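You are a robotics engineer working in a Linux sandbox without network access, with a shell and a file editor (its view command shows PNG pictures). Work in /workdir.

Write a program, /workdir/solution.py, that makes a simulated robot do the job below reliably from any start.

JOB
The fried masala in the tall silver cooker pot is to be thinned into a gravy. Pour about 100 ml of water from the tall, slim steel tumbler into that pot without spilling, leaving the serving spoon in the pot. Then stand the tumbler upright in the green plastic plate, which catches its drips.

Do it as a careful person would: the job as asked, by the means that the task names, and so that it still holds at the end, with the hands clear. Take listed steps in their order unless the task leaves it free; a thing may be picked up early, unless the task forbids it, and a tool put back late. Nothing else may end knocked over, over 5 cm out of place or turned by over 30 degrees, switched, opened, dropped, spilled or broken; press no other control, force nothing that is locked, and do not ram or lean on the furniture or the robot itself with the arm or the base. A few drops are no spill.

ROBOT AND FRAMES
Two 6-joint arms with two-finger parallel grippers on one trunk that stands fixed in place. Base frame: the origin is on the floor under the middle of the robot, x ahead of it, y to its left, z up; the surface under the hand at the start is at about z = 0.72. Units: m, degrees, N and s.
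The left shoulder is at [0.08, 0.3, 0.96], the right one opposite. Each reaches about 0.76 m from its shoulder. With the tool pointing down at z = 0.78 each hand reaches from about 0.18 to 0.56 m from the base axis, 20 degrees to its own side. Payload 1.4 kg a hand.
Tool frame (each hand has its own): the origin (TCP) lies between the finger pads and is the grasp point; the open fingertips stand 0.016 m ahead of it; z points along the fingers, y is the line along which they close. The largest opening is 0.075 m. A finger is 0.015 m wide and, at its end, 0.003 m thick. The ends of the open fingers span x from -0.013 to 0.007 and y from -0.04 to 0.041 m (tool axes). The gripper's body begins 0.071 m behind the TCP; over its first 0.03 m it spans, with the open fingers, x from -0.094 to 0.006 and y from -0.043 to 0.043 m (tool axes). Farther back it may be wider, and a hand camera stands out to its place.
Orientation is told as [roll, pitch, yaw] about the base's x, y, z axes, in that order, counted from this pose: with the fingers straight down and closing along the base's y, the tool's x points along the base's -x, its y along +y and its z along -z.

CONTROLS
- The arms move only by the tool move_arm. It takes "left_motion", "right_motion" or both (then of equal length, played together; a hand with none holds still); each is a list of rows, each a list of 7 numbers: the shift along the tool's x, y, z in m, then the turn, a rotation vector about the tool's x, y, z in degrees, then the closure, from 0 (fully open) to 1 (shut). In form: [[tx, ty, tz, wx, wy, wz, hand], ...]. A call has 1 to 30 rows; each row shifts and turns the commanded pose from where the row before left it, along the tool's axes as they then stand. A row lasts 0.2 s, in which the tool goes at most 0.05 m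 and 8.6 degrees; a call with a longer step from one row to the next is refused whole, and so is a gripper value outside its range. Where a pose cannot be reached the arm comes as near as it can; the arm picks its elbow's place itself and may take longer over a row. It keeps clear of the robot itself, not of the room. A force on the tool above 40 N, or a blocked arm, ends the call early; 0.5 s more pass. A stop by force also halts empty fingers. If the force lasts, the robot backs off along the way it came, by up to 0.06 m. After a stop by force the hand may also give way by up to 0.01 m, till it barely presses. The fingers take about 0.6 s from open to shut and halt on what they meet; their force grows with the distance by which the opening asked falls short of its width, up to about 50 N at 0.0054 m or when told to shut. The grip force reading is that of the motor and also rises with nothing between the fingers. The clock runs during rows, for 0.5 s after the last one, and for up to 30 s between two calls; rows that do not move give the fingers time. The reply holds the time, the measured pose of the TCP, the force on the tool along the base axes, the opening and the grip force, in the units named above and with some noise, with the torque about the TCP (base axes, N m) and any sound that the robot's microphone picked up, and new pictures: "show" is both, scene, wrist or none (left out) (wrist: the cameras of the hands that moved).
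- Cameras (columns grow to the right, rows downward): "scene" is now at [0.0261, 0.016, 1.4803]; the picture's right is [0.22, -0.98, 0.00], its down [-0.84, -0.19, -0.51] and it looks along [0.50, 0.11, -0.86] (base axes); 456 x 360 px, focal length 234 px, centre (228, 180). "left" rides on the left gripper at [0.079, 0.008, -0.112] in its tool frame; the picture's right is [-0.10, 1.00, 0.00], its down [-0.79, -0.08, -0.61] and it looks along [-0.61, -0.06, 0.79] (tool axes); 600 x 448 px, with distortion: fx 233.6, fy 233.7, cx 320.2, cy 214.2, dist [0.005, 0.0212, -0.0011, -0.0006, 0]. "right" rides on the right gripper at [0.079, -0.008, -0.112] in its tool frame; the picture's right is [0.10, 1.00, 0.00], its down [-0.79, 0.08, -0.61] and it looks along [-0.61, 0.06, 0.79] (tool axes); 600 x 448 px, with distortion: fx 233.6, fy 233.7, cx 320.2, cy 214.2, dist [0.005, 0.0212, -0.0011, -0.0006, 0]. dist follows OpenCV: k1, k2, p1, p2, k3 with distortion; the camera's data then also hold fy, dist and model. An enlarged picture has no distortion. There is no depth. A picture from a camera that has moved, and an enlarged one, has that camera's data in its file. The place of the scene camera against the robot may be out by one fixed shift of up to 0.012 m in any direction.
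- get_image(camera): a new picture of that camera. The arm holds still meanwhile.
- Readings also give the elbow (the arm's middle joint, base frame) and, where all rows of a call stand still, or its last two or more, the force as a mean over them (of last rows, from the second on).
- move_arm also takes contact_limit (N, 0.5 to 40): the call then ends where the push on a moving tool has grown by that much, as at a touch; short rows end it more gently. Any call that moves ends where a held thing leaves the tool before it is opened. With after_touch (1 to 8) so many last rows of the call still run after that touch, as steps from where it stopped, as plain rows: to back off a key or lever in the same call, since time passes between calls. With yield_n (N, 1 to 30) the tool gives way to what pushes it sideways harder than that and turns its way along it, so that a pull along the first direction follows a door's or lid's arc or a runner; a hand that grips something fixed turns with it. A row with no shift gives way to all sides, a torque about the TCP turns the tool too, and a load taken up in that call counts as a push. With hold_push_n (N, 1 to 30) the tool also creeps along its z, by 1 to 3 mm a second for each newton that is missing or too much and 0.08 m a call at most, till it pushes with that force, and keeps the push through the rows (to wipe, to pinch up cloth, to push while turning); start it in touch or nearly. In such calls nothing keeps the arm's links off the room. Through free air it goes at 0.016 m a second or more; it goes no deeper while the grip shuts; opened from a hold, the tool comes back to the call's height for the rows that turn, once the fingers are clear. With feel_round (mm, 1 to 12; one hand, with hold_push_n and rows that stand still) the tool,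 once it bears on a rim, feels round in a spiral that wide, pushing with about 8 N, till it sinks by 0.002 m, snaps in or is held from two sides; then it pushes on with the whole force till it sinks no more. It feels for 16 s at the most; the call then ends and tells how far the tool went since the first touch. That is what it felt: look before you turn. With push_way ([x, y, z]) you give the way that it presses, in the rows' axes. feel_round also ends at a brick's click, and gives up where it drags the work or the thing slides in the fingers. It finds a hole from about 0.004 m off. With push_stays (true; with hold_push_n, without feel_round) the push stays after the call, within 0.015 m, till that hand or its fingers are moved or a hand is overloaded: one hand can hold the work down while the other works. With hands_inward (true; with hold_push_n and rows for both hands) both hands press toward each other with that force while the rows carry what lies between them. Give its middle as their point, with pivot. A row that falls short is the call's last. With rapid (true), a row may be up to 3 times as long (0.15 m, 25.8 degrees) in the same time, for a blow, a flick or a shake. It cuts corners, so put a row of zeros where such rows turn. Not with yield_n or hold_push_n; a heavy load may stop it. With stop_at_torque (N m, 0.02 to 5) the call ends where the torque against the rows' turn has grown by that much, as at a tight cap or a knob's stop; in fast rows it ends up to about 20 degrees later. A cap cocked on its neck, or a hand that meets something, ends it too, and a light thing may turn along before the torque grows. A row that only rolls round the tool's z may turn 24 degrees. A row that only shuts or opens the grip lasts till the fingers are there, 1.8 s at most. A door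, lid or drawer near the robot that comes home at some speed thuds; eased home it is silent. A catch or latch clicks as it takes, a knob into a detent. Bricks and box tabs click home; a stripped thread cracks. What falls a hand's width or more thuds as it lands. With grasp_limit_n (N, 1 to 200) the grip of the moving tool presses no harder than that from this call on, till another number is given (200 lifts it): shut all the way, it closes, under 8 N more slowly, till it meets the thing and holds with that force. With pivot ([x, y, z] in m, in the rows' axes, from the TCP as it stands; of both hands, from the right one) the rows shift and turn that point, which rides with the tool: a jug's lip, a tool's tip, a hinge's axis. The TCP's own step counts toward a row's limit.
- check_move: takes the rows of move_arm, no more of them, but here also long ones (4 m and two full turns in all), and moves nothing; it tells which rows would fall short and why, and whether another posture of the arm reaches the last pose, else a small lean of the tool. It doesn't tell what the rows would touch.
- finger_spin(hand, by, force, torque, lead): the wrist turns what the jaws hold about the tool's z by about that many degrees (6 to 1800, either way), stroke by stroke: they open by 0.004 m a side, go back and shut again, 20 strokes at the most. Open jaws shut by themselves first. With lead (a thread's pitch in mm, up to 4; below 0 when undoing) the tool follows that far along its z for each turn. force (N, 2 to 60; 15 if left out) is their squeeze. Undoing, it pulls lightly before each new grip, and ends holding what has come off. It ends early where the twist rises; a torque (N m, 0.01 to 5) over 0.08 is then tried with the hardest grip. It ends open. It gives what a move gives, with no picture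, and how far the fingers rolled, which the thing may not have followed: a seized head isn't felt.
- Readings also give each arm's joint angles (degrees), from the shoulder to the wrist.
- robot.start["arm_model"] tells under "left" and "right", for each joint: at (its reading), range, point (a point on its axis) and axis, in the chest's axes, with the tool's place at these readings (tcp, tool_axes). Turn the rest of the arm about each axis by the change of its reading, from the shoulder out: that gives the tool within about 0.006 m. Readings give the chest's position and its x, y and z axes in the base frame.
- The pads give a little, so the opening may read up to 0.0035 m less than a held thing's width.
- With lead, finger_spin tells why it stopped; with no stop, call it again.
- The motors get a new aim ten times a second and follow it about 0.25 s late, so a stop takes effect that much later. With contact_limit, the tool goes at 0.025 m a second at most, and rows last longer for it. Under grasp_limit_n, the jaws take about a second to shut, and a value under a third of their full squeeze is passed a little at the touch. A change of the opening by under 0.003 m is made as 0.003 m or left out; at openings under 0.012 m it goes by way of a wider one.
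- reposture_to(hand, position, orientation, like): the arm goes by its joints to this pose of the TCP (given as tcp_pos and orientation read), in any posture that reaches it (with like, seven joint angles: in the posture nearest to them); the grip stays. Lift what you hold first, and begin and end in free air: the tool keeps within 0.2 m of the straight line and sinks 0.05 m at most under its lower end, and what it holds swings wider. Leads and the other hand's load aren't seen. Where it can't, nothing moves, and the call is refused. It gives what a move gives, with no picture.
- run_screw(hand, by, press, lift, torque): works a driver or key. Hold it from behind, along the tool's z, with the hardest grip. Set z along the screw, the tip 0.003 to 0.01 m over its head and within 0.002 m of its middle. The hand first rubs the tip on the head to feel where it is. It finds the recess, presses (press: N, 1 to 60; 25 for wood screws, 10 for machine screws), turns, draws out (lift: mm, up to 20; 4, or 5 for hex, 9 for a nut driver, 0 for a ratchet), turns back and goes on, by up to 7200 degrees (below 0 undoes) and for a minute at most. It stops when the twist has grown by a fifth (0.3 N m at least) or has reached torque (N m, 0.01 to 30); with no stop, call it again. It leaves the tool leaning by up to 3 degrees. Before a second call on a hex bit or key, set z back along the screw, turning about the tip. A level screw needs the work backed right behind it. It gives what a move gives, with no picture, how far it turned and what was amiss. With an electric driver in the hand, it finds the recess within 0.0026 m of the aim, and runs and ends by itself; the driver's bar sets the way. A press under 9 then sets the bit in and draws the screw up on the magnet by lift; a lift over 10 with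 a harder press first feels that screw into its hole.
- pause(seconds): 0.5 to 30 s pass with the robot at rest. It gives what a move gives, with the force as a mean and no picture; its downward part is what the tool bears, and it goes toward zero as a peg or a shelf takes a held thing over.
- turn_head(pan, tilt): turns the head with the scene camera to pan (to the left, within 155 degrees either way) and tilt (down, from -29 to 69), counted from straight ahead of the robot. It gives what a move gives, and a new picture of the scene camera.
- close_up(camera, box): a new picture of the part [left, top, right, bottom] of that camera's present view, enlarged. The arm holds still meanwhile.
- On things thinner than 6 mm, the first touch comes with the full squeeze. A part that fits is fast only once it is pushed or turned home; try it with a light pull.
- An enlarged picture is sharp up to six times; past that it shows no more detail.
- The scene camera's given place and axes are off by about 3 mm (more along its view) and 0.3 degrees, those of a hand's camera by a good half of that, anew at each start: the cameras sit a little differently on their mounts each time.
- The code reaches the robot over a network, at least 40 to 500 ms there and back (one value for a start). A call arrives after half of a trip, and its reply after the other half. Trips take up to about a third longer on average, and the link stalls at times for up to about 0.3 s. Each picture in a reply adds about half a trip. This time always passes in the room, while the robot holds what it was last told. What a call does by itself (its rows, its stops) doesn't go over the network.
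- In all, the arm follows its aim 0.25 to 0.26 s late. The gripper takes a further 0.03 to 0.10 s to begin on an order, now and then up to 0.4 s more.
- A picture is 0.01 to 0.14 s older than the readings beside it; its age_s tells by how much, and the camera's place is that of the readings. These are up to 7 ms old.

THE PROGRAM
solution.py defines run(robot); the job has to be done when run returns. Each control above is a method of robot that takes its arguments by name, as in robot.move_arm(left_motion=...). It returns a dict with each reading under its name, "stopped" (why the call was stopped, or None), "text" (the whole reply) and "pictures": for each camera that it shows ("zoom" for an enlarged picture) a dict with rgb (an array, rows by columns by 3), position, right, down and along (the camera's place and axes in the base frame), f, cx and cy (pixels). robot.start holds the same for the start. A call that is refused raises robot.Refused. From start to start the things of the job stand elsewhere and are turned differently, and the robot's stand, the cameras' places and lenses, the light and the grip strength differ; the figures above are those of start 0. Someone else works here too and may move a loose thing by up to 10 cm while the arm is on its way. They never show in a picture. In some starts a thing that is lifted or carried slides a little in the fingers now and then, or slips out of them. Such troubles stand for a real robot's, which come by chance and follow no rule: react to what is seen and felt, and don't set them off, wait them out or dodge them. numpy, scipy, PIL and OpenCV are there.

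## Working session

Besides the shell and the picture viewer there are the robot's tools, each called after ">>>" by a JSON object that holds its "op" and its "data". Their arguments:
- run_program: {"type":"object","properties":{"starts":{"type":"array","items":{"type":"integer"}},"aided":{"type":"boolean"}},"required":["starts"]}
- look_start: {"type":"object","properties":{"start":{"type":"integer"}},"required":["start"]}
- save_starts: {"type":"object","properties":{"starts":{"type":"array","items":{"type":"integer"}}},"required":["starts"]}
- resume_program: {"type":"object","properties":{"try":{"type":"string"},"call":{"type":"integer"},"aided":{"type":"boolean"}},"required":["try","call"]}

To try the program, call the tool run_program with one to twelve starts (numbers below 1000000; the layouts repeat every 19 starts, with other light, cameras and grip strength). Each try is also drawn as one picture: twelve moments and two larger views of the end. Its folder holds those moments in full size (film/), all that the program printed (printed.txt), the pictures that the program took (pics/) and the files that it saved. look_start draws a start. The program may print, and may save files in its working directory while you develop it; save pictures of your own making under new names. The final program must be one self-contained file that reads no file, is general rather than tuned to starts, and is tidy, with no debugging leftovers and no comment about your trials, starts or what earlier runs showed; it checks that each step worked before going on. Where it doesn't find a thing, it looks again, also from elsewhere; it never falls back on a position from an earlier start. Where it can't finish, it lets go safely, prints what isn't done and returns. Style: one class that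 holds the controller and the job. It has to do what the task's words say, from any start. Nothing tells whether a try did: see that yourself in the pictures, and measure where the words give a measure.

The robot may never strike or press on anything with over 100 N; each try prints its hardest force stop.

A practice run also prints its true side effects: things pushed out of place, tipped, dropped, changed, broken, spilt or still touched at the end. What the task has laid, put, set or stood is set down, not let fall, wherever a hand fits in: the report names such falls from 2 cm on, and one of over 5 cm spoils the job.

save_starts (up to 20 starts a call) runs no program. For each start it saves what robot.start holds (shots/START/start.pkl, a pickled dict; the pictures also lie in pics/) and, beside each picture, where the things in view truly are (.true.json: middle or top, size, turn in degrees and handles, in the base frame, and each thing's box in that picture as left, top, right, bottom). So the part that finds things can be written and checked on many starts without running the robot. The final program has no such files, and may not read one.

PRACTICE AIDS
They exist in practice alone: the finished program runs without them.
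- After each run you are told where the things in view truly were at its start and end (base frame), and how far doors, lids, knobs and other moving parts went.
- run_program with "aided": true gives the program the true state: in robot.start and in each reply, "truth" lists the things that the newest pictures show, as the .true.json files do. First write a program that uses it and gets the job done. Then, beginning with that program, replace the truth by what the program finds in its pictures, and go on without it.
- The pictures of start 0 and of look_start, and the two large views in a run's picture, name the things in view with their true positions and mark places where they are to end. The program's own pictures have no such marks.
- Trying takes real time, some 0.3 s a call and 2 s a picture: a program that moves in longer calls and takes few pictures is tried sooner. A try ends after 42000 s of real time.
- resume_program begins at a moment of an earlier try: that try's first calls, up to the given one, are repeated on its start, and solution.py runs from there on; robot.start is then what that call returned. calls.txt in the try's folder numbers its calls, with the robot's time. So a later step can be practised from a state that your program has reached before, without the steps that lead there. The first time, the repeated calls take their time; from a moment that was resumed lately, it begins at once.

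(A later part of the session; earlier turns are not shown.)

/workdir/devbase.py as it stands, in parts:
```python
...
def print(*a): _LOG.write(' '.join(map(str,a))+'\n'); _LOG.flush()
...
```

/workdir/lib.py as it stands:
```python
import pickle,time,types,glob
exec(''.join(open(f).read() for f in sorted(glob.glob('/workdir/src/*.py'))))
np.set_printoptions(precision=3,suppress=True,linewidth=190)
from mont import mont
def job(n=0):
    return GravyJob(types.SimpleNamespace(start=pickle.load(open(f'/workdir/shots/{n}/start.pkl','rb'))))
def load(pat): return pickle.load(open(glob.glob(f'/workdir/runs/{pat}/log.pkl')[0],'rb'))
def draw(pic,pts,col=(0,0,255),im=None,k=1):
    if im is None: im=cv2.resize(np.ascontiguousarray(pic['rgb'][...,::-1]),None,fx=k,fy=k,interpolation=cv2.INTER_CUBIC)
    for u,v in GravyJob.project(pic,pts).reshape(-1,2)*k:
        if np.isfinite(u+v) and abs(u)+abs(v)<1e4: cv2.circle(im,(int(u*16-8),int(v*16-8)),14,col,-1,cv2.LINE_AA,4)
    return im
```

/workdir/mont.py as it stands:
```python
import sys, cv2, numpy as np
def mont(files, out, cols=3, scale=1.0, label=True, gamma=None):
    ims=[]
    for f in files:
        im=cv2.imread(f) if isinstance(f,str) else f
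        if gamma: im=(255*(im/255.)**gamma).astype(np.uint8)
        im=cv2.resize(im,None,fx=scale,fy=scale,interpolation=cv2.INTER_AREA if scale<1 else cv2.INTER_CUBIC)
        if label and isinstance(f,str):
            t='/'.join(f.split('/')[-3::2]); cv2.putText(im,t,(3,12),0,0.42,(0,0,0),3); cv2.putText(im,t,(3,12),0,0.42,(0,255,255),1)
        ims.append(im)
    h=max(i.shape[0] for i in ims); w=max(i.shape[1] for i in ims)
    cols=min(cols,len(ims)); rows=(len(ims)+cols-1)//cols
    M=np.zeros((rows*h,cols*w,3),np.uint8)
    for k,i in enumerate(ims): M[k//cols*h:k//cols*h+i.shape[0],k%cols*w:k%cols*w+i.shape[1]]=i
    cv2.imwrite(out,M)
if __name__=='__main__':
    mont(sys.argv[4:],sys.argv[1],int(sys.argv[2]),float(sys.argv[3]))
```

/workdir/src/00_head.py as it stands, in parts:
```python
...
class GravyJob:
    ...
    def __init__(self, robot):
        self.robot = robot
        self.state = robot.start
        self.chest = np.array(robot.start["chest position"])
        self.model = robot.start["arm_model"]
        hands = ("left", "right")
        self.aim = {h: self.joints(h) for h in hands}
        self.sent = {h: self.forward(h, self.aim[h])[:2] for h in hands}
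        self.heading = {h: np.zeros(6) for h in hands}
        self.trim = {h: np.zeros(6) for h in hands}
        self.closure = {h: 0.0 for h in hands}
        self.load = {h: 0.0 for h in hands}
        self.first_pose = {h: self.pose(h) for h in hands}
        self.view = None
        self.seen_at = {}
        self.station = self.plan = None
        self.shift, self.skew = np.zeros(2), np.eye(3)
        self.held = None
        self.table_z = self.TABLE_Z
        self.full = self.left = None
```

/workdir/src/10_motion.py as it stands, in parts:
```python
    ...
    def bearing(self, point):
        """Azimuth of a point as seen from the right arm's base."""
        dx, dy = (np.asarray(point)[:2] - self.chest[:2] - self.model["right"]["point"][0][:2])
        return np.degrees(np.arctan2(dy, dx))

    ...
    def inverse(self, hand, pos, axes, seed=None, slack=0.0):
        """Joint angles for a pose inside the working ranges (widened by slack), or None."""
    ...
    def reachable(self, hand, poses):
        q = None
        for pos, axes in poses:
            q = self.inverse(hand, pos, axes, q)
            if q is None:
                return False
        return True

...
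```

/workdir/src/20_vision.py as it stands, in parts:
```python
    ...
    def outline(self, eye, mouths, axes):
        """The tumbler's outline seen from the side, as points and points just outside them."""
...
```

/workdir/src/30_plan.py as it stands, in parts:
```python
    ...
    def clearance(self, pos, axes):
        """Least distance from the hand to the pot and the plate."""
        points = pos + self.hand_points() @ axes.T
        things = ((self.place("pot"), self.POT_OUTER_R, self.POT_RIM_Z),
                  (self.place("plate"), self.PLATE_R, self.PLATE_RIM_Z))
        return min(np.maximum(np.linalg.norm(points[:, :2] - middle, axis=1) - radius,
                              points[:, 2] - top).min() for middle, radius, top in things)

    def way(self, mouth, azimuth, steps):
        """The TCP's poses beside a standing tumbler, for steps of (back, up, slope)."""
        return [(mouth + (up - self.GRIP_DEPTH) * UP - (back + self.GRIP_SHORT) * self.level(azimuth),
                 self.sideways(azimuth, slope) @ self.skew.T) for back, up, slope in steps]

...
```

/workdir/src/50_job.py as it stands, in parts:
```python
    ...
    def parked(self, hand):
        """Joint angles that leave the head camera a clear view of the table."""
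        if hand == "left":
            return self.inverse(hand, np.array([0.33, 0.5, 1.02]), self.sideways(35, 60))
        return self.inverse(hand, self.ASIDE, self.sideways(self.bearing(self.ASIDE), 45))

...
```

>>> {"op": "run_program", "data": {"starts": [6,7,8,9,10,11,12,13,14,15,16,17], "aided": true}}

```text
start 6: the program ran to its end; ended at 93 s after 57 calls; force stops 0; side effects: none; picture: runs/015_start6/film.png
truly, at the start (base frame, m): steel tumbler middle [0.705, 0.012, 0.784], turned 65.0 degrees; pressure cooker pot middle [0.63, 0.25, 0.788], turned 90.0 degrees; green plastic plate middle [0.563, -0.223, 0.729], turned 89.0 degrees; steel serving spoon middle [0.647, 0.282, 0.812], turned 61.0 degrees
truly, at the end (base frame, m): steel tumbler middle [0.565, -0.221, 0.788], turned 48.0 degrees; pressure cooker pot middle [0.63, 0.25, 0.788], turned 90.0 degrees; green plastic plate middle [0.563, -0.223, 0.729], turned 89.0 degrees
truly, parts that move: black gas knob turns from 0 (shut) to 160 (open) degrees: 0 at the start, 0 to 0 on the way, 0 at the end; power key slides from 0 (shut) to 2 (open) mm: -0 at the start, -0 to -0 on the way, -0 at the end; plus key slides from 0 (shut) to 2 (open) mm: -0 at the start, -0 to -0 on the way, -0 at the end
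Poured 100 ml into the pot.
The tumbler stands in the plate.

start 7: the program ran to its end; ended at 82 s after 59 calls; force stops 0; side effects: none; picture: runs/015_start7/film.png
truly, at the start (base frame, m): steel tumbler middle [0.514, -0.024, 0.784], turned -72.0 degrees; pressure cooker pot middle [0.58, 0.2, 0.788], turned 90.0 degrees; green plastic plate middle [0.477, -0.256, 0.729], turned 93.0 degrees; steel serving spoon middle [0.597, 0.232, 0.812], turned 61.0 degrees; aluminium cover plate middle [0.808, -0.315, 0.801], turned -90.0 degrees; matchbox middle [0.772, 0.428, 0.727], turned -42.0 degrees; black iron pot middle [0.808, -0.315, 0.764], turned -90.0 degrees; soya chunk middle [0.769, -0.132, 0.728], turned -171.0 degrees; eggshell half middle [0.729, 0.059, 0.732], turned -150.0 degrees; eggshell half middle [0.776, 0.139, 0.732], turned 110.0 degrees; soya chunk middle [0.789, -0.154, 0.728], turned 108.0 degrees; open soya chunk packet middle [0.785, -0.146, 0.734]
truly, at the end (base frame, m): steel tumbler middle [0.483, -0.251, 0.788], turned -125.0 degrees; pressure cooker pot middle [0.58, 0.2, 0.788], turned 90.0 degrees; green plastic plate middle [0.477, -0.256, 0.729], turned 93.0 degrees; aluminium cover plate middle [0.808, -0.315, 0.801], turned -90.0 degrees; steel mixing bowl middle [0.78, -0.62, 0.751], turned -90.0 degrees; black iron pot middle [0.808, -0.315, 0.764], turned -90.0 degrees
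truly, parts that move: black gas knob turns from 0 (shut) to 160 (open) degrees: 0 at the start, 0 to 0 on the way, 0 at the end; power key slides from 0 (shut) to 2 (open) mm: -0 at the start, -0 to -0 on the way, -0 at the end; plus key slides from 0 (shut) to 2 (open) mm: -0 at the start, -0 to -0 on the way, -0 at the end
Poured 100 ml into the pot.
The tumbler stands in the plate.

start 8: the program ran to its end; ended at 119 s after 65 calls; force stops 0; side effects: none; picture: runs/015_start8/film.png
truly, at the start (base frame, m): steel tumbler middle [0.53, -0.03, 0.784], turned 132.0 degrees; pressure cooker pot middle [0.58, 0.2, 0.788], turned 90.0 degrees; green plastic plate middle [0.532, -0.263, 0.729], turned 154.0 degrees; steel serving spoon middle [0.597, 0.232, 0.812], turned 61.0 degrees; aluminium cover plate middle [0.808, -0.315, 0.801], turned -90.0 degrees; matchbox middle [0.772, 0.428, 0.727], turned -42.0 degrees; black iron pot middle [0.808, -0.315, 0.764], turned -90.0 degrees; eggshell half middle [0.729, 0.059, 0.732], turned -150.0 degrees; eggshell half middle [0.776, 0.139, 0.732], turned 110.0 degrees; soya chunk middle [0.769, -0.132, 0.728], turned -171.0 degrees; eggshell half middle [0.763, 0.093, 0.732], turned 160.0 degrees; soya chunk middle [0.789, -0.154, 0.728], turned 108.0 degrees; open soya chunk packet middle [0.785, -0.146, 0.734]
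truly, at the end (base frame, m): steel tumbler middle [0.533, -0.265, 0.788], turned 109.0 degrees; pressure cooker pot middle [0.58, 0.2, 0.788], turned 90.0 degrees; green plastic plate middle [0.532, -0.263, 0.729], turned 154.0 degrees; aluminium cover plate middle [0.808, -0.315, 0.801], turned -90.0 degrees
truly, parts that move: power key slides from 0 (shut) to 2 (open) mm: -0 at the start, -0 to -0 on the way, -0 at the end; black gas knob turns from 0 (shut) to 160 (open) degrees: 0 at the start, 0 to 0 on the way, 0 at the end; plus key slides from 0 (shut) to 2 (open) mm: -0 at the start, -0 to -0 on the way, -0 at the end; minus key slides from 0 (shut) to 2 (open) mm: -0 at the start, -0 to -0 on the way, -0 at the end
Poured 100 ml into the pot.
The tumbler stands in the plate.

start 9: the program ran to its end; ended at 94 s after 58 calls; force stops 0; side effects: none; picture: runs/015_start9/film.png
truly, at the start (base frame, m): steel tumbler middle [0.417, 0.053, 0.784], turned -103.0 degrees; pressure cooker pot middle [0.53, 0.25, 0.788], turned 90.0 degrees; green plastic plate middle [0.537, -0.173, 0.729], turned 15.0 degrees; steel serving spoon middle [0.547, 0.282, 0.812], turned 61.0 degrees; aluminium cover plate middle [0.758, -0.265, 0.801], turned -90.0 degrees; eggshell half middle [0.679, 0.109, 0.732], turned -150.0 degrees; eggshell half middle [0.726, 0.189, 0.732], turned 110.0 degrees; black iron pot middle [0.758, -0.265, 0.764], turned -90.0 degrees; eggshell half middle [0.713, 0.143, 0.732], turned 160.0 degrees; eggshell half middle [0.773, 0.209, 0.732], turned -40.0 degrees; eggshell half middle [0.766, 0.166, 0.732], turned 10.0 degrees; soya chunk middle [0.719, -0.082, 0.728], turned -171.0 degrees; soya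 chunk middle [0.739, -0.104, 0.728], turned 108.0 degrees; open soya chunk packet middle [0.735, -0.096, 0.734]; blue jar lid middle [0.748, 0.061, 0.838], turned -90.0 degrees; eggshell half middle [0.798, 0.281, 0.732], turned -90.0 degrees
truly, at the end (base frame, m): steel tumbler middle [0.539, -0.172, 0.788], turned -130.0 degrees; pressure cooker pot middle [0.53, 0.25, 0.788], turned 90.0 degrees; green plastic plate middle [0.537, -0.173, 0.729], turned 15.0 degrees; steel mixing bowl middle [0.73, -0.57, 0.751], turned -90.0 degrees; steel serving spoon middle [0.547, 0.282, 0.812], turned 61.0 degrees; aluminium cover plate middle [0.758, -0.265, 0.801], turned -90.0 degrees; black iron pot middle [0.758, -0.265, 0.764], turned -90.0 degrees; steel teaspoon middle [0.728, -0.694, 0.722], turned -165.0 degrees
truly, parts that move: black gas knob turns from 0 (shut) to 160 (open) degrees: 0 at the start, 0 to 0 on the way, 0 at the end; power key slides from 0 (shut) to 2 (open) mm: -0 at the start, -0 to -0 on the way, -0 at the end; plus key slides from 0 (shut) to 2 (open) mm: -0 at the start, -0 to -0 on the way, -0 at the end; minus key slides from 0 (shut) to 2 (open) mm: -0 at the start, -0 to -0 on the way, -0 at the end
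Poured 100 ml into the pot.
The tumbler stands in the plate.

start 10: the program ran to its end; ended at 94 s after 58 calls; force stops 0; side effects: none; picture: runs/015_start10/film.png
truly, at the start (base frame, m): steel tumbler middle [0.587, 0.052, 0.784], turned 142.0 degrees; pressure cooker pot middle [0.58, 0.25, 0.788], turned 90.0 degrees; green plastic plate middle [0.514, -0.22, 0.729], turned 77.0 degrees; steel serving spoon middle [0.597, 0.282, 0.812], turned 61.0 degrees; eggshell half middle [0.729, 0.109, 0.732], turned -150.0 degrees; aluminium cover plate middle [0.808, -0.265, 0.801], turned -90.0 degrees; eggshell half middle [0.776, 0.189, 0.732], turned 110.0 degrees; eggshell half middle [0.763, 0.143, 0.732], turned 160.0 degrees; black iron pot middle [0.808, -0.265, 0.764], turned -90.0 degrees
truly, at the end (base frame, m): steel tumbler middle [0.512, -0.212, 0.789], turned 84.0 degrees; pressure cooker pot middle [0.58, 0.25, 0.788], turned 90.0 degrees; green plastic plate middle [0.514, -0.22, 0.729], turned 77.0 degrees; steel mixing bowl middle [0.78, -0.57, 0.751], turned -90.0 degrees; steel serving spoon middle [0.597, 0.282, 0.812], turned 61.0 degrees
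truly, parts that move: power key slides from 0 (shut) to 2 (open) mm: -0 at the start, -0 to -0 on the way, -0 at the end; plus key slides from 0 (shut) to 2 (open) mm: -0 at the start, -0 to -0 on the way, -0 at the end; black gas knob turns from 0 (shut) to 160 (open) degrees: 0 at the start, 0 to 0 on the way, 0 at the end; minus key slides from 0 (shut) to 2 (open) mm: -0 at the start, -0 to -0 on the way, -0 at the end
Poured 100 ml into the pot.
The tumbler stands in the plate.

start 11: the program ran to its end; ended at 84 s after 66 calls; force stops 0; side effects: none; picture: runs/015_start11/film.png
truly, at the start (base frame, m): steel tumbler middle [0.56, 0.036, 0.784], turned 56.0 degrees; pressure cooker pot middle [0.63, 0.25, 0.788], turned 90.0 degrees; green plastic plate middle [0.583, -0.18, 0.729], turned -162.0 degrees; steel serving spoon middle [0.647, 0.282, 0.812], turned 61.0 degrees
truly, at the end (base frame, m): steel tumbler middle [0.56, 0.036, 0.784], turned 56.0 degrees; pressure cooker pot middle [0.63, 0.25, 0.788], turned 90.0 degrees; green plastic plate middle [0.583, -0.18, 0.729], turned -162.0 degrees
Not done: the whole job (the hand's camera does not show the tumbler where it was).

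start 12: the program ran to its end; ended at 91 s after 60 calls; force stops 0; side effects: none; picture: runs/015_start12/film.png
truly, at the start (base frame, m): steel tumbler middle [0.51, 0.035, 0.784], turned 86.0 degrees; pressure cooker pot middle [0.58, 0.2, 0.788], turned 90.0 degrees; green plastic plate middle [0.496, -0.228, 0.729], turned -122.0 degrees; steel serving spoon middle [0.597, 0.232, 0.812], turned 61.0 degrees; aluminium cover plate middle [0.808, -0.315, 0.801], turned -90.0 degrees; matchbox middle [0.772, 0.428, 0.727], turned -42.0 degrees; black iron pot middle [0.808, -0.315, 0.764], turned -90.0 degrees; soya chunk middle [0.769, -0.132, 0.728], turned -171.0 degrees; eggshell half middle [0.729, 0.059, 0.732], turned -150.0 degrees; eggshell half middle [0.776, 0.139, 0.732], turned 110.0 degrees; soya chunk middle [0.789, -0.154, 0.728], turned 108.0 degrees; open soya chunk packet middle [0.785, -0.146, 0.734]; eggshell half middle [0.763, 0.093, 0.732], turned 160.0 degrees
truly, at the end (base frame, m): steel tumbler middle [0.5, -0.219, 0.788], turned 44.0 degrees; pressure cooker pot middle [0.58, 0.2, 0.788], turned 90.0 degrees; green plastic plate middle [0.496, -0.228, 0.729], turned -122.0 degrees; aluminium cover plate middle [0.808, -0.315, 0.801], turned -90.0 degrees; steel mixing bowl middle [0.78, -0.62, 0.751], turned -90.0 degrees
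truly, parts that move: power key slides from 0 (shut) to 2 (open) mm: -0 at the start, -0 to -0 on the way, -0 at the end; black gas knob turns from 0 (shut) to 160 (open) degrees: 0 at the start, 0 to 0 on the way, 0 at the end; plus key slides from 0 (shut) to 2 (open) mm: -0 at the start, -0 to -0 on the way, -0 at the end; minus key slides from 0 (shut) to 2 (open) mm: -0 at the start, -0 to -0 on the way, -0 at the end
Poured 100 ml into the pot.
The tumbler stands in the plate.

start 13: the program ran to its end; ended at 25 s after 19 calls; force stops 0; side effects: none; picture: runs/015_start13/film.png
truly, at the start (base frame, m): steel tumbler middle [0.424, -0.067, 0.784], turned -8.0 degrees; pressure cooker pot middle [0.53, 0.2, 0.788], turned 90.0 degrees; green plastic plate middle [0.473, -0.251, 0.729], turned 154.0 degrees; steel serving spoon middle [0.547, 0.232, 0.812], turned 61.0 degrees; aluminium cover plate middle [0.758, -0.315, 0.801], turned -90.0 degrees; matchbox middle [0.722, 0.428, 0.727], turned -42.0 degrees; black iron pot middle [0.758, -0.315, 0.764], turned -90.0 degrees; soya chunk middle [0.719, -0.132, 0.728], turned -171.0 degrees; eggshell half middle [0.726, 0.139, 0.732], turned 110.0 degrees; soya chunk middle [0.739, -0.154, 0.728], turned 108.0 degrees; open soya chunk packet middle [0.735, -0.146, 0.734]; eggshell half middle [0.679, 0.059, 0.732], turned -150.0 degrees; eggshell half middle [0.713, 0.093, 0.732], turned 160.0 degrees; soya chunk middle [0.739, -0.133, 0.727], turned 52.0 degrees; soya chunk middle [0.757, -0.152, 0.729], turned 11.0 degrees; eggshell half middle [0.773, 0.159, 0.732], turned -40.0 degrees
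truly, at the end (base frame, m): steel tumbler middle [0.424, -0.067, 0.784], turned -8.0 degrees; pressure cooker pot middle [0.53, 0.2, 0.788], turned 90.0 degrees; green plastic plate middle [0.473, -0.251, 0.729], turned 154.0 degrees; steel serving spoon middle [0.547, 0.232, 0.812], turned 61.0 degrees; spent match middle [0.675, 0.01, 0.721], turned -35.0 degrees; soya chunk middle [0.697, -0.151, 0.727], turned -88.0 degrees; eggshell half middle [0.679, 0.059, 0.732], turned -150.0 degrees; soya chunk middle [0.713, -0.159, 0.729], turned -148.0 degrees; soya chunk middle [0.719, -0.132, 0.728], turned -171.0 degrees; blue jar lid middle [0.748, 0.011, 0.838], turned -90.0 degrees; open soya chunk packet middle [0.735, -0.146, 0.734]; soya chunk middle [0.739, -0.133, 0.727], turned 52.0 degrees; soya chunk middle [0.739, -0.154, 0.728], turned 108.0 degrees
Not done: the whole job (an arm was stopped on its way).

start 14: the program ran to its end; ended at 100 s after 56 calls; force stops 0; side effects: none; picture: runs/015_start14/film.png
truly, at the start (base frame, m): steel tumbler middle [0.564, -0.002, 0.784], turned -164.0 degrees; pressure cooker pot middle [0.63, 0.2, 0.788], turned 90.0 degrees; green plastic plate middle [0.548, -0.149, 0.729], turned -11.0 degrees; steel serving spoon middle [0.647, 0.232, 0.812], turned 61.0 degrees
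truly, at the end (base frame, m): steel tumbler middle [0.55, -0.145, 0.788], turned -161.0 degrees; pressure cooker pot middle [0.63, 0.2, 0.788], turned 90.0 degrees; green plastic plate middle [0.548, -0.149, 0.729], turned -11.0 degrees
truly, parts that move: black gas knob turns from 0 (shut) to 160 (open) degrees: 0 at the start, 0 to 0 on the way, 0 at the end; power key slides from 0 (shut) to 2 (open) mm: -0 at the start, -0 to -0 on the way, -0 at the end; plus key slides from 0 (shut) to 2 (open) mm: -0 at the start, -0 to -0 on the way, -0 at the end; minus key slides from 0 (shut) to 2 (open) mm: -0 at the start, -0 to -0 on the way, -0 at the end
Not done: pouring about 100 ml into the pot (a pose is out of the right arm's reach).
The tumbler stands in the plate.

start 15: the program ran to its end; ended at 74 s after 60 calls; force stops 0; side effects: none; picture: runs/015_start15/film.png
truly, at the start (base frame, m): steel tumbler middle [0.496, 0.045, 0.784], turned -155.0 degrees; pressure cooker pot middle [0.58, 0.25, 0.788], turned 90.0 degrees; green plastic plate middle [0.568, -0.235, 0.729], turned -11.0 degrees; steel serving spoon middle [0.597, 0.282, 0.812], turned 61.0 degrees; eggshell half middle [0.729, 0.109, 0.732], turned -150.0 degrees; aluminium cover plate middle [0.808, -0.265, 0.801], turned -90.0 degrees; eggshell half middle [0.776, 0.189, 0.732], turned 110.0 degrees; eggshell half middle [0.763, 0.143, 0.732], turned 160.0 degrees; black iron pot middle [0.808, -0.265, 0.764], turned -90.0 degrees; spent match middle [0.725, 0.06, 0.721], turned -35.0 degrees
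truly, at the end (base frame, m): steel tumbler middle [0.496, 0.045, 0.784], turned -155.0 degrees; pressure cooker pot middle [0.58, 0.25, 0.788], turned 90.0 degrees; green plastic plate middle [0.568, -0.235, 0.729], turned -11.0 degrees; steel serving spoon middle [0.597, 0.282, 0.812], turned 61.0 degrees; steel mixing bowl middle [0.78, -0.57, 0.751], turned -90.0 degrees
Not done: the whole job (the hand's camera does not show the tumbler where it was).

start 16: the program ran to its end; ended at 83 s after 60 calls; force stops 0; side effects: none; picture: runs/015_start16/film.png
truly, at the start (base frame, m): steel tumbler middle [0.573, -0.004, 0.784], turned -100.0 degrees; pressure cooker pot middle [0.58, 0.25, 0.788], turned 90.0 degrees; green plastic plate middle [0.553, -0.247, 0.729], turned -162.0 degrees; steel serving spoon middle [0.597, 0.282, 0.812], turned 61.0 degrees; eggshell half middle [0.729, 0.109, 0.732], turned -150.0 degrees; aluminium cover plate middle [0.808, -0.265, 0.801], turned -90.0 degrees; eggshell half middle [0.776, 0.189, 0.732], turned 110.0 degrees; eggshell half middle [0.763, 0.143, 0.732], turned 160.0 degrees; black iron pot middle [0.808, -0.265, 0.764], turned -90.0 degrees
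truly, at the end (base frame, m): steel tumbler middle [0.573, -0.004, 0.784], turned -100.0 degrees; pressure cooker pot middle [0.58, 0.25, 0.788], turned 90.0 degrees; green plastic plate middle [0.553, -0.247, 0.729], turned -162.0 degrees; steel mixing bowl middle [0.78, -0.57, 0.751], turned -90.0 degrees; steel serving spoon middle [0.597, 0.282, 0.812], turned 61.0 degrees; aluminium cover plate middle [0.808, -0.265, 0.801], turned -90.0 degrees
Not done: the whole job (the hand's camera does not show the tumbler where it was).

start 17: the program ran to its end; ended at 86 s after 68 calls; force stops 0; side effects: none; picture: runs/015_start17/film.png
truly, at the start (base frame, m): steel tumbler middle [0.554, 0.017, 0.784], turned -152.0 degrees; pressure cooker pot middle [0.58, 0.2, 0.788], turned 90.0 degrees; green plastic plate middle [0.569, -0.342, 0.729], turned 17.0 degrees; steel serving spoon middle [0.597, 0.232, 0.812], turned 61.0 degrees; aluminium cover plate middle [0.808, -0.315, 0.801], turned -90.0 degrees; matchbox middle [0.772, 0.428, 0.727], turned -42.0 degrees; black iron pot middle [0.808, -0.315, 0.764], turned -90.0 degrees; soya chunk middle [0.769, -0.132, 0.728], turned -171.0 degrees; eggshell half middle [0.729, 0.059, 0.732], turned -150.0 degrees; soya chunk middle [0.789, -0.154, 0.728], turned 108.0 degrees; eggshell half middle [0.776, 0.139, 0.732], turned 110.0 degrees; open soya chunk packet middle [0.785, -0.146, 0.734]
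truly, at the end (base frame, m): steel tumbler middle [0.573, -0.336, 0.789], turned 150.0 degrees; pressure cooker pot middle [0.58, 0.2, 0.788], turned 90.0 degrees; green plastic plate middle [0.569, -0.342, 0.729], turned 17.0 degrees; aluminium cover plate middle [0.808, -0.315, 0.801], turned -90.0 degrees; steel mixing bowl middle [0.78, -0.62, 0.751], turned -90.0 degrees; black iron pot middle [0.808, -0.315, 0.764], turned -90.0 degrees
truly, parts that move: power key slides from 0 (shut) to 2 (open) mm: -0 at the start, -0 to -0 on the way, -0 at the end; black gas knob turns from 0 (shut) to 160 (open) degrees: 0 at the start, 0 to 0 on the way, 0 at the end; plus key slides from 0 (shut) to 2 (open) mm: -0 at the start, -0 to -0 on the way, -0 at the end
Poured 100 ml into the pot.
The tumbler stands in the plate.
```

```bash
cd /workdir; for s in 6 7 8 9 10 11 12 13 14 15 16 17; do echo "== $s"; grep -E '^outline sight_standing|STOPPED|text:|LENIENT|^TIP|^END' runs/015_start$s/dev.txt | sed 's/outline sight_standing//; s/tool.*mouth/m/' | cut -c1-170 | head -13; done; grep -A12 TROUBLE runs/015_start14/dev.txt | tail -12; grep -B3 TROUBLE runs/015_start14/dev.txt | cut -c1-200
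```

```text
== 6
 d [-0.4 11.8 11.5] lean [ 0.2 -5.5] score 0.44 m [0.7053 0.0194 0.8592] true [0.705, 0.012, 0.784] 0
 d [-0.2  1.7  8.1] lean [ 0.6 -0.1] score 0.57 m [0.6951 0.0155 0.8636] true [0.705, 0.012, 0.784] 0
 d [ 2.1 -2.8  2.4] lean [-0.2  0.1] score 0.53 m [0.6979 0.0139 0.864 ] true [0.705, 0.012, 0.784] 0
 d [-1.5  0.5  0.3] lean [ 0.1 -0.2] score 0.6 m [0.6964 0.0137 0.8616] true [0.705, 0.012, 0.784] 0
 d [-0.5  1.   0.5] lean [0. 0.] score 0.55 m [0.6957 0.0146 0.86  ] true [0.705, 0.012, 0.784] 0
  inspect pot [0.6366 0.2521] [0.6361 0.2558] score 0.68 LENIENT
  inspect pot [0.6366 0.2521] [0.636  0.2562] score 0.67 LENIENT
TIP at 58.8
  inspect plate [ 0.5702 -0.2249] [ 0.5693 -0.2235] score 0.67 LENIENT
END at 90.7
== 7
 d [ 5.8 12.6 20.7] lean [ 0.6 -0.7] score 0.34 m [ 0.5146 -0.0148  0.8687] true [0.514, -0.024, 0.784] 0
 d [-2.7  2.  -3.4] lean [ 1.4 -5. ] score 0.62 m [ 0.5073 -0.019   0.8643] true [0.514, -0.024, 0.784] 0
 d [-0.5 -1.8  2.6] lean [-0.1 -0.4] score 0.69 m [ 0.5059 -0.0227  0.8647] true [0.514, -0.024, 0.784] 0
 d [-0.3  0.5  0.4] lean [0.  0.2] score 0.63 m [ 0.5059 -0.022   0.8625] true [0.514, -0.024, 0.784] 0
 d [-0.6  1.2  0.4] lean [-0.   0.3] score 0.59 m [ 0.5049 -0.0213  0.8605] true [0.514, -0.024, 0.784] 0
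  inspect pot [0.5788 0.1949] [0.5808 0.1969] score 0.62 LENIENT
  inspect pot [0.5788 0.1949] [0.5812 0.1971] score 0.62 LENIENT
TIP at 51.5
  inspect plate [ 0.4781 -0.2599] [ 0.4783 -0.258 ] score 0.43 LENIENT
END at 80.9
== 8
 d [-14.3  -6.   26.9] lean [ 4.9 -0.1] score 0.3 m [ 0.526  -0.0481  0.8747] true [0.53, -0.03, 0.784] 0
 d [ 13.3   1.4 -15.4] lean [ 2.1 -1.6] score 0.35 m [ 0.5375 -0.0449  0.8601] true [0.53, -0.03, 0.784] 0
 d [ 5.5  3.8 -1.3] lean [-0.2  0.8] score 0.39 m [ 0.5416 -0.041   0.8583] true [0.53, -0.03, 0.784] 0
 d [ 0.5  0.6 -0.7] lean [-1.   2.4] score 0.35 m [ 0.5432 -0.0382  0.8566] true [0.53, -0.03, 0.784] 0
 d [ 2.2  0.3 -0.8] lean [-0.3  1.8] score 0.41 m [ 0.5447 -0.0377  0.8554] true [0.53, -0.03, 0.784] 0
  inspect pot [0.5792 0.2003] [0.5793 0.2015] score 0.61 LENIENT
  inspect pot [0.5792 0.2003] [0.5783 0.2017] score 0.62 LENIENT
TIP at 72.5
  inspect plate [ 0.5346 -0.2644] [ 0.5344 -0.2641] score 0.81 LENIENT
END at 115.4
== 9
 d [13.2  9.5  2. ] lean [2.9 2.4] score 0.35 m [0.4285 0.0604 0.8499] true [0.417, 0.053, 0.784] 0
 d [-11.    3.9   0.6] lean [ 2.1 -4.7] score 0.43 m [0.4218 0.0511 0.853 ] true [0.417, 0.053, 0.784] 0
 d [0.2 3.3 0.8] lean [ 0.3 -0.9] score 0.55 m [0.4193 0.0518 0.8533] true [0.417, 0.053, 0.784] 0
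 d [-0.1  1.2  1.7] lean [ 0.1 -0.1] score 0.56 m [0.4183 0.0526 0.8533] true [0.417, 0.053, 0.784] 0
 d [-0.5  1.6  0.4] lean [0.1 0.1] score 0.53 m [0.417  0.0537 0.8524] true [0.417, 0.053, 0.784] 0
  inspect pot [0.5343 0.2423] [0.5323 0.2414] score 0.66 LENIENT
  inspect pot [0.5343 0.2423] [0.532 0.242] score 0.66 LENIENT
TIP at 59.4
  inspect plate [ 0.5414 -0.1834] [ 0.5404 -0.182 ] score 0.69 LENIENT
END at 92.0
== 10
 d [-3.7 -3.  -3.6] lean [ 3.9 -1.1] score 0.37 m [0.589  0.0501 0.8442] true [0.587, 0.052, 0.784] 0
 d [2.4 2.8 3. ] lean [ 2.4 -0.8] score 0.67 m [0.5913 0.046  0.8472] true [0.587, 0.052, 0.784] 0
 d [0.2 4.5 0.8] lean [ 0.1 -0.7] score 0.68 m [0.5885 0.0483 0.8475] true [0.587, 0.052, 0.784] 0
 d [0.2 1.4 2.4] lean [0.  0.3] score 0.65 m [0.5883 0.0493 0.8481] true [0.587, 0.052, 0.784] 0
 d [-0.7  1.7  0.7] lean [0.  0.5] score 0.59 m [0.5869 0.051  0.8479] true [0.587, 0.052, 0.784] 0
  inspect pot [0.5802 0.2596] [0.5802 0.2611] score 0.61 LENIENT
  inspect pot [0.5802 0.2596] [0.5807 0.2609] score 0.61 LENIENT
TIP at 59.5
  inspect plate [ 0.5131 -0.2149] [ 0.5127 -0.2137] score 0.69 LENIENT
END at 91.8
== 11
 d [  5.9 -17.2  25.6] lean [3.7 4. ] score 0.25 m [0.5834 0.0313 0.8734] true [0.56, 0.036, 0.784] 0
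 d [  2.7 -17.1  26.6] lean [4.  5.4] score 0.24 m [0.5819 0.0301 0.8742] true [0.56, 0.036, 0.784] 0
 d [  6.9 -17.5  25.2] lean [3.7 3.9] score 0.25 m [0.5843 0.0316 0.8729] true [0.56, 0.036, 0.784] 0
 d [  0.1 -21.5  15.3] lean [-1.4 -0.6] score 0.12 m [0.6025 0.0154 0.8919] true [0.56, 0.036, 0.784] 0
 d [  4.5 -17.   26. ] lean [4.  4.8] score 0.26 m [0.583  0.0309 0.8737] true [0.56, 0.036, 0.784] 0
 d [  8.8 -24.8  16.8] lean [-0.7  3.9] score 0.13 m [0.6152 0.0201 0.8933] true [0.56, 0.036, 0.784] 0
END at 84.3
== 12
 d [ 5.9 -9.1 16. ] lean [-1.  -1.2] score 0.36 m [0.5139 0.0358 0.864 ] true [0.51, 0.035, 0.784] 0
 d [  3.1   1.  -13.1] lean [ 2.  -0.6] score 0.49 m [0.5146 0.0362 0.8498] true [0.51, 0.035, 0.784] 0
 d [0.8 1.8 1.2] lean [ 0.  -1.4] score 0.57 m [0.5128 0.0364 0.8501] true [0.51, 0.035, 0.784] 0
 d [0.  3.9 1.1] lean [0.1 0.4] score 0.55 m [0.5108 0.0397 0.8497] true [0.51, 0.035, 0.784] 0
 d [-0.7  1.   1.8] lean [0.1 0.4] score 0.47 m [0.5096 0.0401 0.8501] true [0.51, 0.035, 0.784] 0
  inspect pot [0.5728 0.2036] [0.5758 0.2019] score 0.65 LENIENT
  inspect pot [0.5728 0.2036] [0.5766 0.2017] score 0.66 LENIENT
TIP at 59.3
  inspect plate [ 0.4889 -0.2223] [ 0.4885 -0.2208] score 0.68 LENIENT
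END at 89.8
== 13
 d [ 5.8 11.9 -3.5] lean [ 3.3 -1.9] score 0.46 m [ 0.4243 -0.0634  0.8444] true [0.424, -0.067, 0.784] 0
   text: ["right hand out of reach, approached as far as the arm can: row 3 (row 3: the arm would meet the robot's body; short by 0.004 m and 1.0 degrees)"]
   text: ["right hand out of reach, approached as far as the arm can: row 1 (row 1: the arm would meet the robot's body; short by 0.003 m and 0.0 degrees)"]
END at 24.7
== 14
 d [ 0.9  8.1 10.6] lean [-2.  -1.4] score 0.38 m [0.5656 0.0015 0.8586] true [0.564, -0.002, 0.784] 0
 d [-2.3  1.4 -0.3] lean [ 0.7 -3. ] score 0.59 m [0.5577 0.0019 0.8574] true [0.564, -0.002, 0.784] 0
 d [ 0.1 -2.2  0.1] lean [-0.  -0.5] score 0.69 m [ 0.557  -0.0005  0.8559] true [0.564, -0.002, 0.784] 0
 d [0.9 1.1 2.3] lean [0.1 0.6] score 0.63 m [0.558  0.001  0.8561] true [0.564, -0.002, 0.784] 0
 d [-1.1  0.7  0. ] lean [0. 0.] score 0.61 m [0.5563 0.0012 0.8541] true [0.564, -0.002, 0.784] 0
  inspect pot [0.632  0.1921] [0.6334 0.1954] score 0.62 LENIENT
  inspect pot [0.632  0.1921] [0.6339 0.1934] score 0.6 LENIENT
TIP at 64.3
  inspect plate [ 0.5509 -0.1533] [ 0.5504 -0.1518] score 0.68 LENIENT
END at 97.0
== 15
 d [-12.5 -18.2  19.3] lean [-3.8  1.1] score 0.25 m [0.4945 0.0282 0.8672] true [0.496, 0.045, 0.784] 0
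 d [-11.1 -18.6  21.4] lean [-4.   3.3] score 0.24 m [0.4973 0.0303 0.8692] true [0.496, 0.045, 0.784] 0
 d [-13.5 -18.7  20.4] lean [-3.9 -0.1] score 0.24 m [0.4931 0.0266 0.8682] true [0.496, 0.045, 0.784] 0
 d [  0.6 -20.8  18.6] lean [-4.1  0.6] score 0.25 m [0.5059 0.0343 0.8664] true [0.496, 0.045, 0.784] 0
END at 73.5
== 16
 d [ 6.1 14.7  8.2] lean [0.6 3.1] score 0.18 m [0.5755 0.0132 0.8561] true [0.573, -0.004, 0.784] 0
 d [14.4 16.6  5.3] lean [ 1.5 -0.8] score 0.18 m [0.5788 0.0164 0.8532] true [0.573, -0.004, 0.784] 0
 d [13.  17.   7.1] lean [3.8 0.7] score 0.18 m [0.5799 0.0149 0.8549] true [0.573, -0.004, 0.784] 0
 d [12.8 16.6  6.3] lean [ 1.8 -1.3] score 0.18 m [0.5772 0.015  0.8542] true [0.573, -0.004, 0.784] 0
END at 82.4
== 17
 d [10.  18.6 16.8] lean [ 2.1 -3.2] score 0.27 m [0.5532 0.0306 0.8647] true [0.554, 0.017, 0.784] 0
 d [-3.3  0.6  3.4] lean [ 0.3 -2.9] score 0.58 m [0.5447 0.0229 0.8642] true [0.554, 0.017, 0.784] 0
 d [-0.1 -0.4  1.5] lean [-0.1 -0.2] score 0.64 m [0.5438 0.0216 0.8635] true [0.554, 0.017, 0.784] 0
 d [-0.4 -1.8  1.7] lean [-0.   0.1] score 0.58 m [0.5447 0.0202 0.8625] true [0.554, 0.017, 0.784] 0
 d [-0.  -2.1  1.1] lean [-0.   0.5] score 0.57 m [0.5462 0.0189 0.8612] true [0.554, 0.017, 0.784] 0
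  inspect pot [0.5793 0.1971] [0.5801 0.198 ] score 0.62 LENIENT
  inspect pot [0.5793 0.1971] [0.5799 0.1975] score 0.63 LENIENT
TIP at 53.3
  inspect plate [ 0.5714 -0.3472] [ 0.571 -0.345] score 0.62 LENIENT
END at 84.6
  File "solution.py", line 991, in g
    try: f()
         ~^^
  File "solution.py", line 824, in pour
    reached = self.tip(min(self.tilt_keeping(wanted) + cling, self.MAX_TILT))
  File "solution.py", line 977, in tip
    s.tilt_to(55); s.tilt_to(45); s.dry = True; return goal
                   ~~~~~~~~~^^^^
  File "solution.py", line 765, in tilt_to
    self.glide([self.tilted(self.plan, t) for t in tilts], spin=spin)
    ~~~~~~~~~~^^^^^^^^^^^^^^^^^^^^^^^^^^^^^^^^^^^^^^^^^^^^^^^^^^^^^^^
  File "solution.py", line 955, in glide
  inspect pot [0.632  0.1921] [0.6339 0.1934] score 0.6 LENIENT
TIP at 64.3
  glide t=71.5 p=[0.6398 0.1531 0.9351] err=[ 0.8 -1.1 -0.9] rot=[ 0.   0.1 -0. ] dq=[-0.13  0.05 -0.1   0.13 -0.16 -0.07] q=[ 42.  73.  29.  11.  93. -59.] w=0.0573
TROUBLE Traceback (most recent call last):
```

```bash
cd /workdir; cat > t11.py <<'E'
from lib import *
import sys
J=job(0); ims=[]
for r,idx in [a.split(':') for a in sys.argv[1:]]:
    F=[e for e in load(r) if 'fit' in e]
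    for i in map(int,idx.split(',')):
        e=F[i]; p=e['pics']['zoom']; mouth,frame,spread,m,u,w=e['fit']
        pts,_,_=J.outline(p['position'],m[None],u[None]); im=draw(p,pts)
        cv2.putText(im,f'{r} {i} {w:.2f}',(3,14),0,.5,(0,255,255),1); ims.append(im)
mont(ims,'pics/a.png',4,.68,gamma=.85)
E
python3 t11.py 015_start{6,7,9,10,11,12,13,15,16,17,14}:0 015_start8:0,1,2,4,5; grep -E 'sight_held|plan|water|glide' runs/015_start14/dev.txt | cut -c1-190 | sed -n 5,22p
```

```text
  glide t=43.3 p=[0.5601 0.0003 0.8235] err=[ 0.9 -0.4 -4.7] rot=[-0.1 -0.1 -0.1] dq=[-0.09  0.88 -0.28 -0.64  0.06 -0.12] q=[ 36.  49. 108. -49. 108.   4.] w=0.0584
outline sight_held d [ 0.5 -0.2  1.1] lean [1.2 0.4] score 0.6 tool [-54.1  -1.4 -17.7] mouth [ 0.5583 -0.0001  0.8804] true [0.564, -0.003, 0.808] 1
  glide t=47.6 p=[ 0.5596 -0.0004  0.9591] err=[ 0.4 -1.1 -5.9] rot=[-0.6  0.5  0.1] dq=[-0.19  0.55  0.06  0.04 -0.14 -0.32] q=[ 36.  29. 103. -24. 107.   4.] w=0.0584
plan [0.6241 0.2015] {'azimuth': np.float64(46.63716090281228), 'twist': 15, 'back': 0.0, 'offset': array([-0.0386,  0.0058,  0.    ])}
  glide t=51.1 p=[0.5524 0.1294 0.948 ] err=[ 1.2 -0.4  1.2] rot=[-0.1 -0.3 -0.1] dq=[-0.04 -0.01 -0.16  0.01  0.23 -0.12] q=[ 36.  45.  79. -16.  67. -11.] w=0.0577
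  glide t=54.6 p=[0.6314 0.1606 0.9492] err=[ 1.  -0.9  0.9] rot=[0.3 0.3 0.1] dq=[-0.24  0.19 -0.72  0.41 -0.42  0.22] q=[ 40.  68.  34.   9.  86. -51.] w=0.0573
water 134.4 score 0.69 eps [ 2.4 -3.9] D 0.225 true tilt 43
water 133.1 score 0.63 eps [ 2.4 -3.8] D 0.188 true tilt 43
outline sight_held d [-1.3  0.5 11.6] lean [-1.1 -3.7] score 0.53 tool [-63.1  -0.  -26.4] mouth [0.5904 0.1878 0.9975] true [0.631, 0.158, 0.938] 43
  glide t=71.5 p=[0.6398 0.1531 0.9351] err=[ 0.8 -1.1 -0.9] rot=[ 0.   0.1 -0. ] dq=[-0.13  0.05 -0.1   0.13 -0.16 -0.07] q=[ 42.  73.  29.  11.  93. -59.] w=0.0573
    self.glide([self.tilted(self.plan, t) for t in tilts], spin=spin)
  File "solution.py", line 955, in glide
    super().glide(*a, **k); s.rep('  glide')
  File "solution.py", line 231, in glide
  glide t=81.2 p=[ 0.5397 -0.1476  0.8202] err=[-1.5 -2.7 -4.5] rot=[-0.6  0.8 -0.1] dq=[-0.16  0.25 -0.05  0.76  0.04 -0.28] q=[ 18.  37. 130. -56.  91.  -2.] w=0.0568
outline sight_held d [-0.5 -0.4  4.6] lean [-0. -2.] score 0.47 tool [-66.2  -0.5 -30.6] mouth [ 0.5341 -0.1476  0.8929] true [0.541, -0.149, 0.824] 1
  glide t=86.6 p=[ 0.5474 -0.1421  0.7845] err=[ 4.9 -0.3  6. ] rot=[ 0. -1.  0.] dq=[-0.15 -0.34 -0.51 -0.1  -0.1  -0.36] q=[ 18.  46. 126. -61.  91.  -2.] w=0.0568
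  glide t=93.8 p=[ 0.4771 -0.1663  0.9213] err=[ 1.2 -0.6 -2.7] rot=[0.  0.2 0.2] dq=[-0.29  0.49 -0.06 -0.22 -0.46 -0.24] q=[ 18.   8. 122.   1.  90.  -1.] w=0.0748
```

View /workdir/pics/a.png

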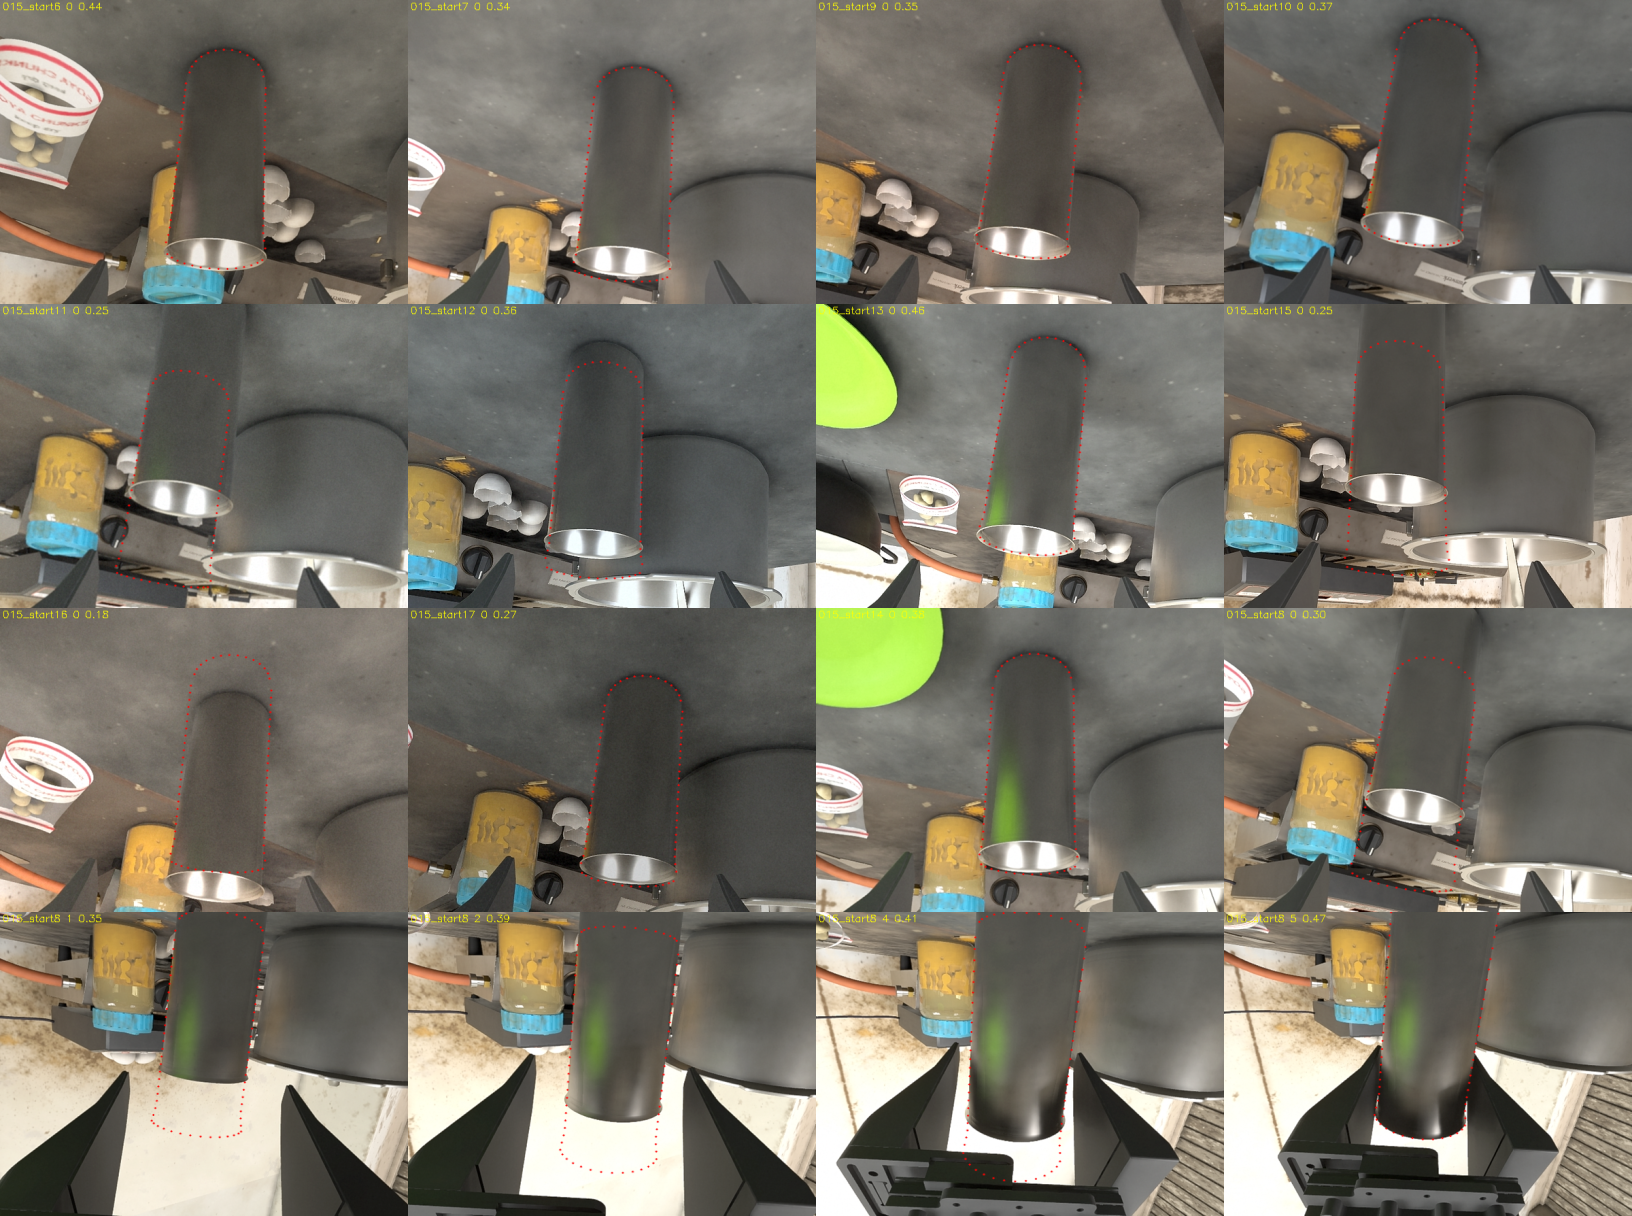

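```bash
cd /workdir; cat runs/015_start13/dev.txt | grep -v '^  *File\|^    \|inspect' | cut -c1-220 | head -20; cat runs/015_start13/calls.txt | tail -8; python3 - <<'E'
from lib import *
J=job(13); J.aim={h:J.parked(h) for h in J.aim}
print(np.array(J.model['right']['point']),J.model['right']['tcp'],J.model['right']['at'])
J.seen_at={'plate':np.array([.473,-.251]),'pot':np.array([.53,.2])}
m=np.array([.424,-.067,.848])
for sw in (-55,-40,-25,-12,0,12,25,40,55):
    P=J.way(m,J.bearing(m)+sw,J.APPROACH)
    print(sw,[round(J.clearance(*p),3) for p in P],[J.inverse('right',*p,slack=5) for p in P][1],J.reachable('right',P),P[1][0]-.17*P[1][1][:,2])
E
python3 mont.py pics/a.png 3 0.8 runs/015_start13/film/0[579]* runs/015_start13/film/11*
```

```text
search pot [0.56 0.  ] [0.5268 0.1958]
search plate [0.56 0.  ] [ 0.4684 -0.2553]
search tumbler [0.56 0.  ] [ 0.4215 -0.0725]
outline sight_standing d [ 5.8 11.9 -3.5] lean [ 3.3 -1.9] score 0.46 tool [-39.7   9.2 133.8] mouth [ 0.4243 -0.0634  0.8444] true [0.424, -0.067, 0.784] 0
   text: ["right hand out of reach, approached as far as the arm can: row 3 (row 3: the arm would meet the robot's body; short by 0.004 m and 1.0 degrees)"]
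LETGO ine 720, in reach_tumbler
RuntimeError: an arm was stopped on its way

   text: ["right hand out of reach, approached as far as the arm can: row 1 (row 1: the arm would meet the robot's body; short by 0.003 m and 0.0 degrees)"]
TROUBLE  above exception, another exception occurred:

Traceback (most recent call last):
RuntimeError: an arm was stopped on its way

END at 24.7
12 13.2 s close_up
13 17.4 s move_arm
14 17.6 s close_up
15 20.6 s move_arm
16 22.0 s move_arm
17 23.6 s move_arm
18 24.7 s move_arm
19 24.9 s close_up
[[ 0.06  -0.3   -0.041]
 [ 0.08  -0.3    0.   ]
 [ 0.08  -0.3    0.   ]
 [ 0.199 -0.3    0.236]
 [ 0.441 -0.299  0.165]
 [ 0.481 -0.299  0.091]
 [ 0.441 -0.299  0.056]] [0.3979, -0.2986, -0.0753] [0.14, 26.71, 0.0, 93.31, 59.74, 89.73, -0.27]
-55 [np.float64(0.144), np.float64(0.122), np.float64(0.068)] [ 62.078  37.068 117.775  11.057 158.32   74.872] True [0.209 0.022 0.863]
-40 [np.float64(0.152), np.float64(0.105), np.float64(0.066)] [ 59.688  30.3   141.174 -36.888 149.303  40.279] True [ 0.193 -0.037  0.863]
-25 [np.float64(0.152), np.float64(0.087), np.float64(0.067)] [ 53.333  30.361 155.016 -66.57  131.947  20.18 ] True [ 0.193 -0.098  0.863]
-12 [np.float64(0.152), np.float64(0.072), np.float64(0.06)] [ 43.862  32.215 161.868 -81.402 111.628   8.756] True [ 0.206 -0.149  0.863]
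0 [np.float64(0.152), np.float64(0.059), np.float64(0.056)] [ 32.615  33.201 163.988 -86.183  90.005   0.004] False [ 0.228 -0.192  0.863]
12 [np.float64(0.152), np.float64(0.051), np.float64(0.056)] [ 21.367  32.216 161.869 -81.406  68.382  -8.747] True [ 0.258 -0.23   0.863]
25 [np.float64(0.152), np.float64(0.051), np.float64(0.044)] [ 11.897  30.367 155.013 -66.572  48.064 -20.172] True [ 0.299 -0.264  0.863]
40 [np.float64(0.152), np.float64(0.015), np.float64(0.011)] [  5.543  30.308 141.174 -36.9    30.708 -40.267] True [ 0.354 -0.289  0.863]
55 [np.float64(0.152), np.float64(0.01), np.float64(0.0)] [  3.153  37.072 117.783  11.038  21.689 -74.855] True [ 0.414 -0.3    0.863]
```

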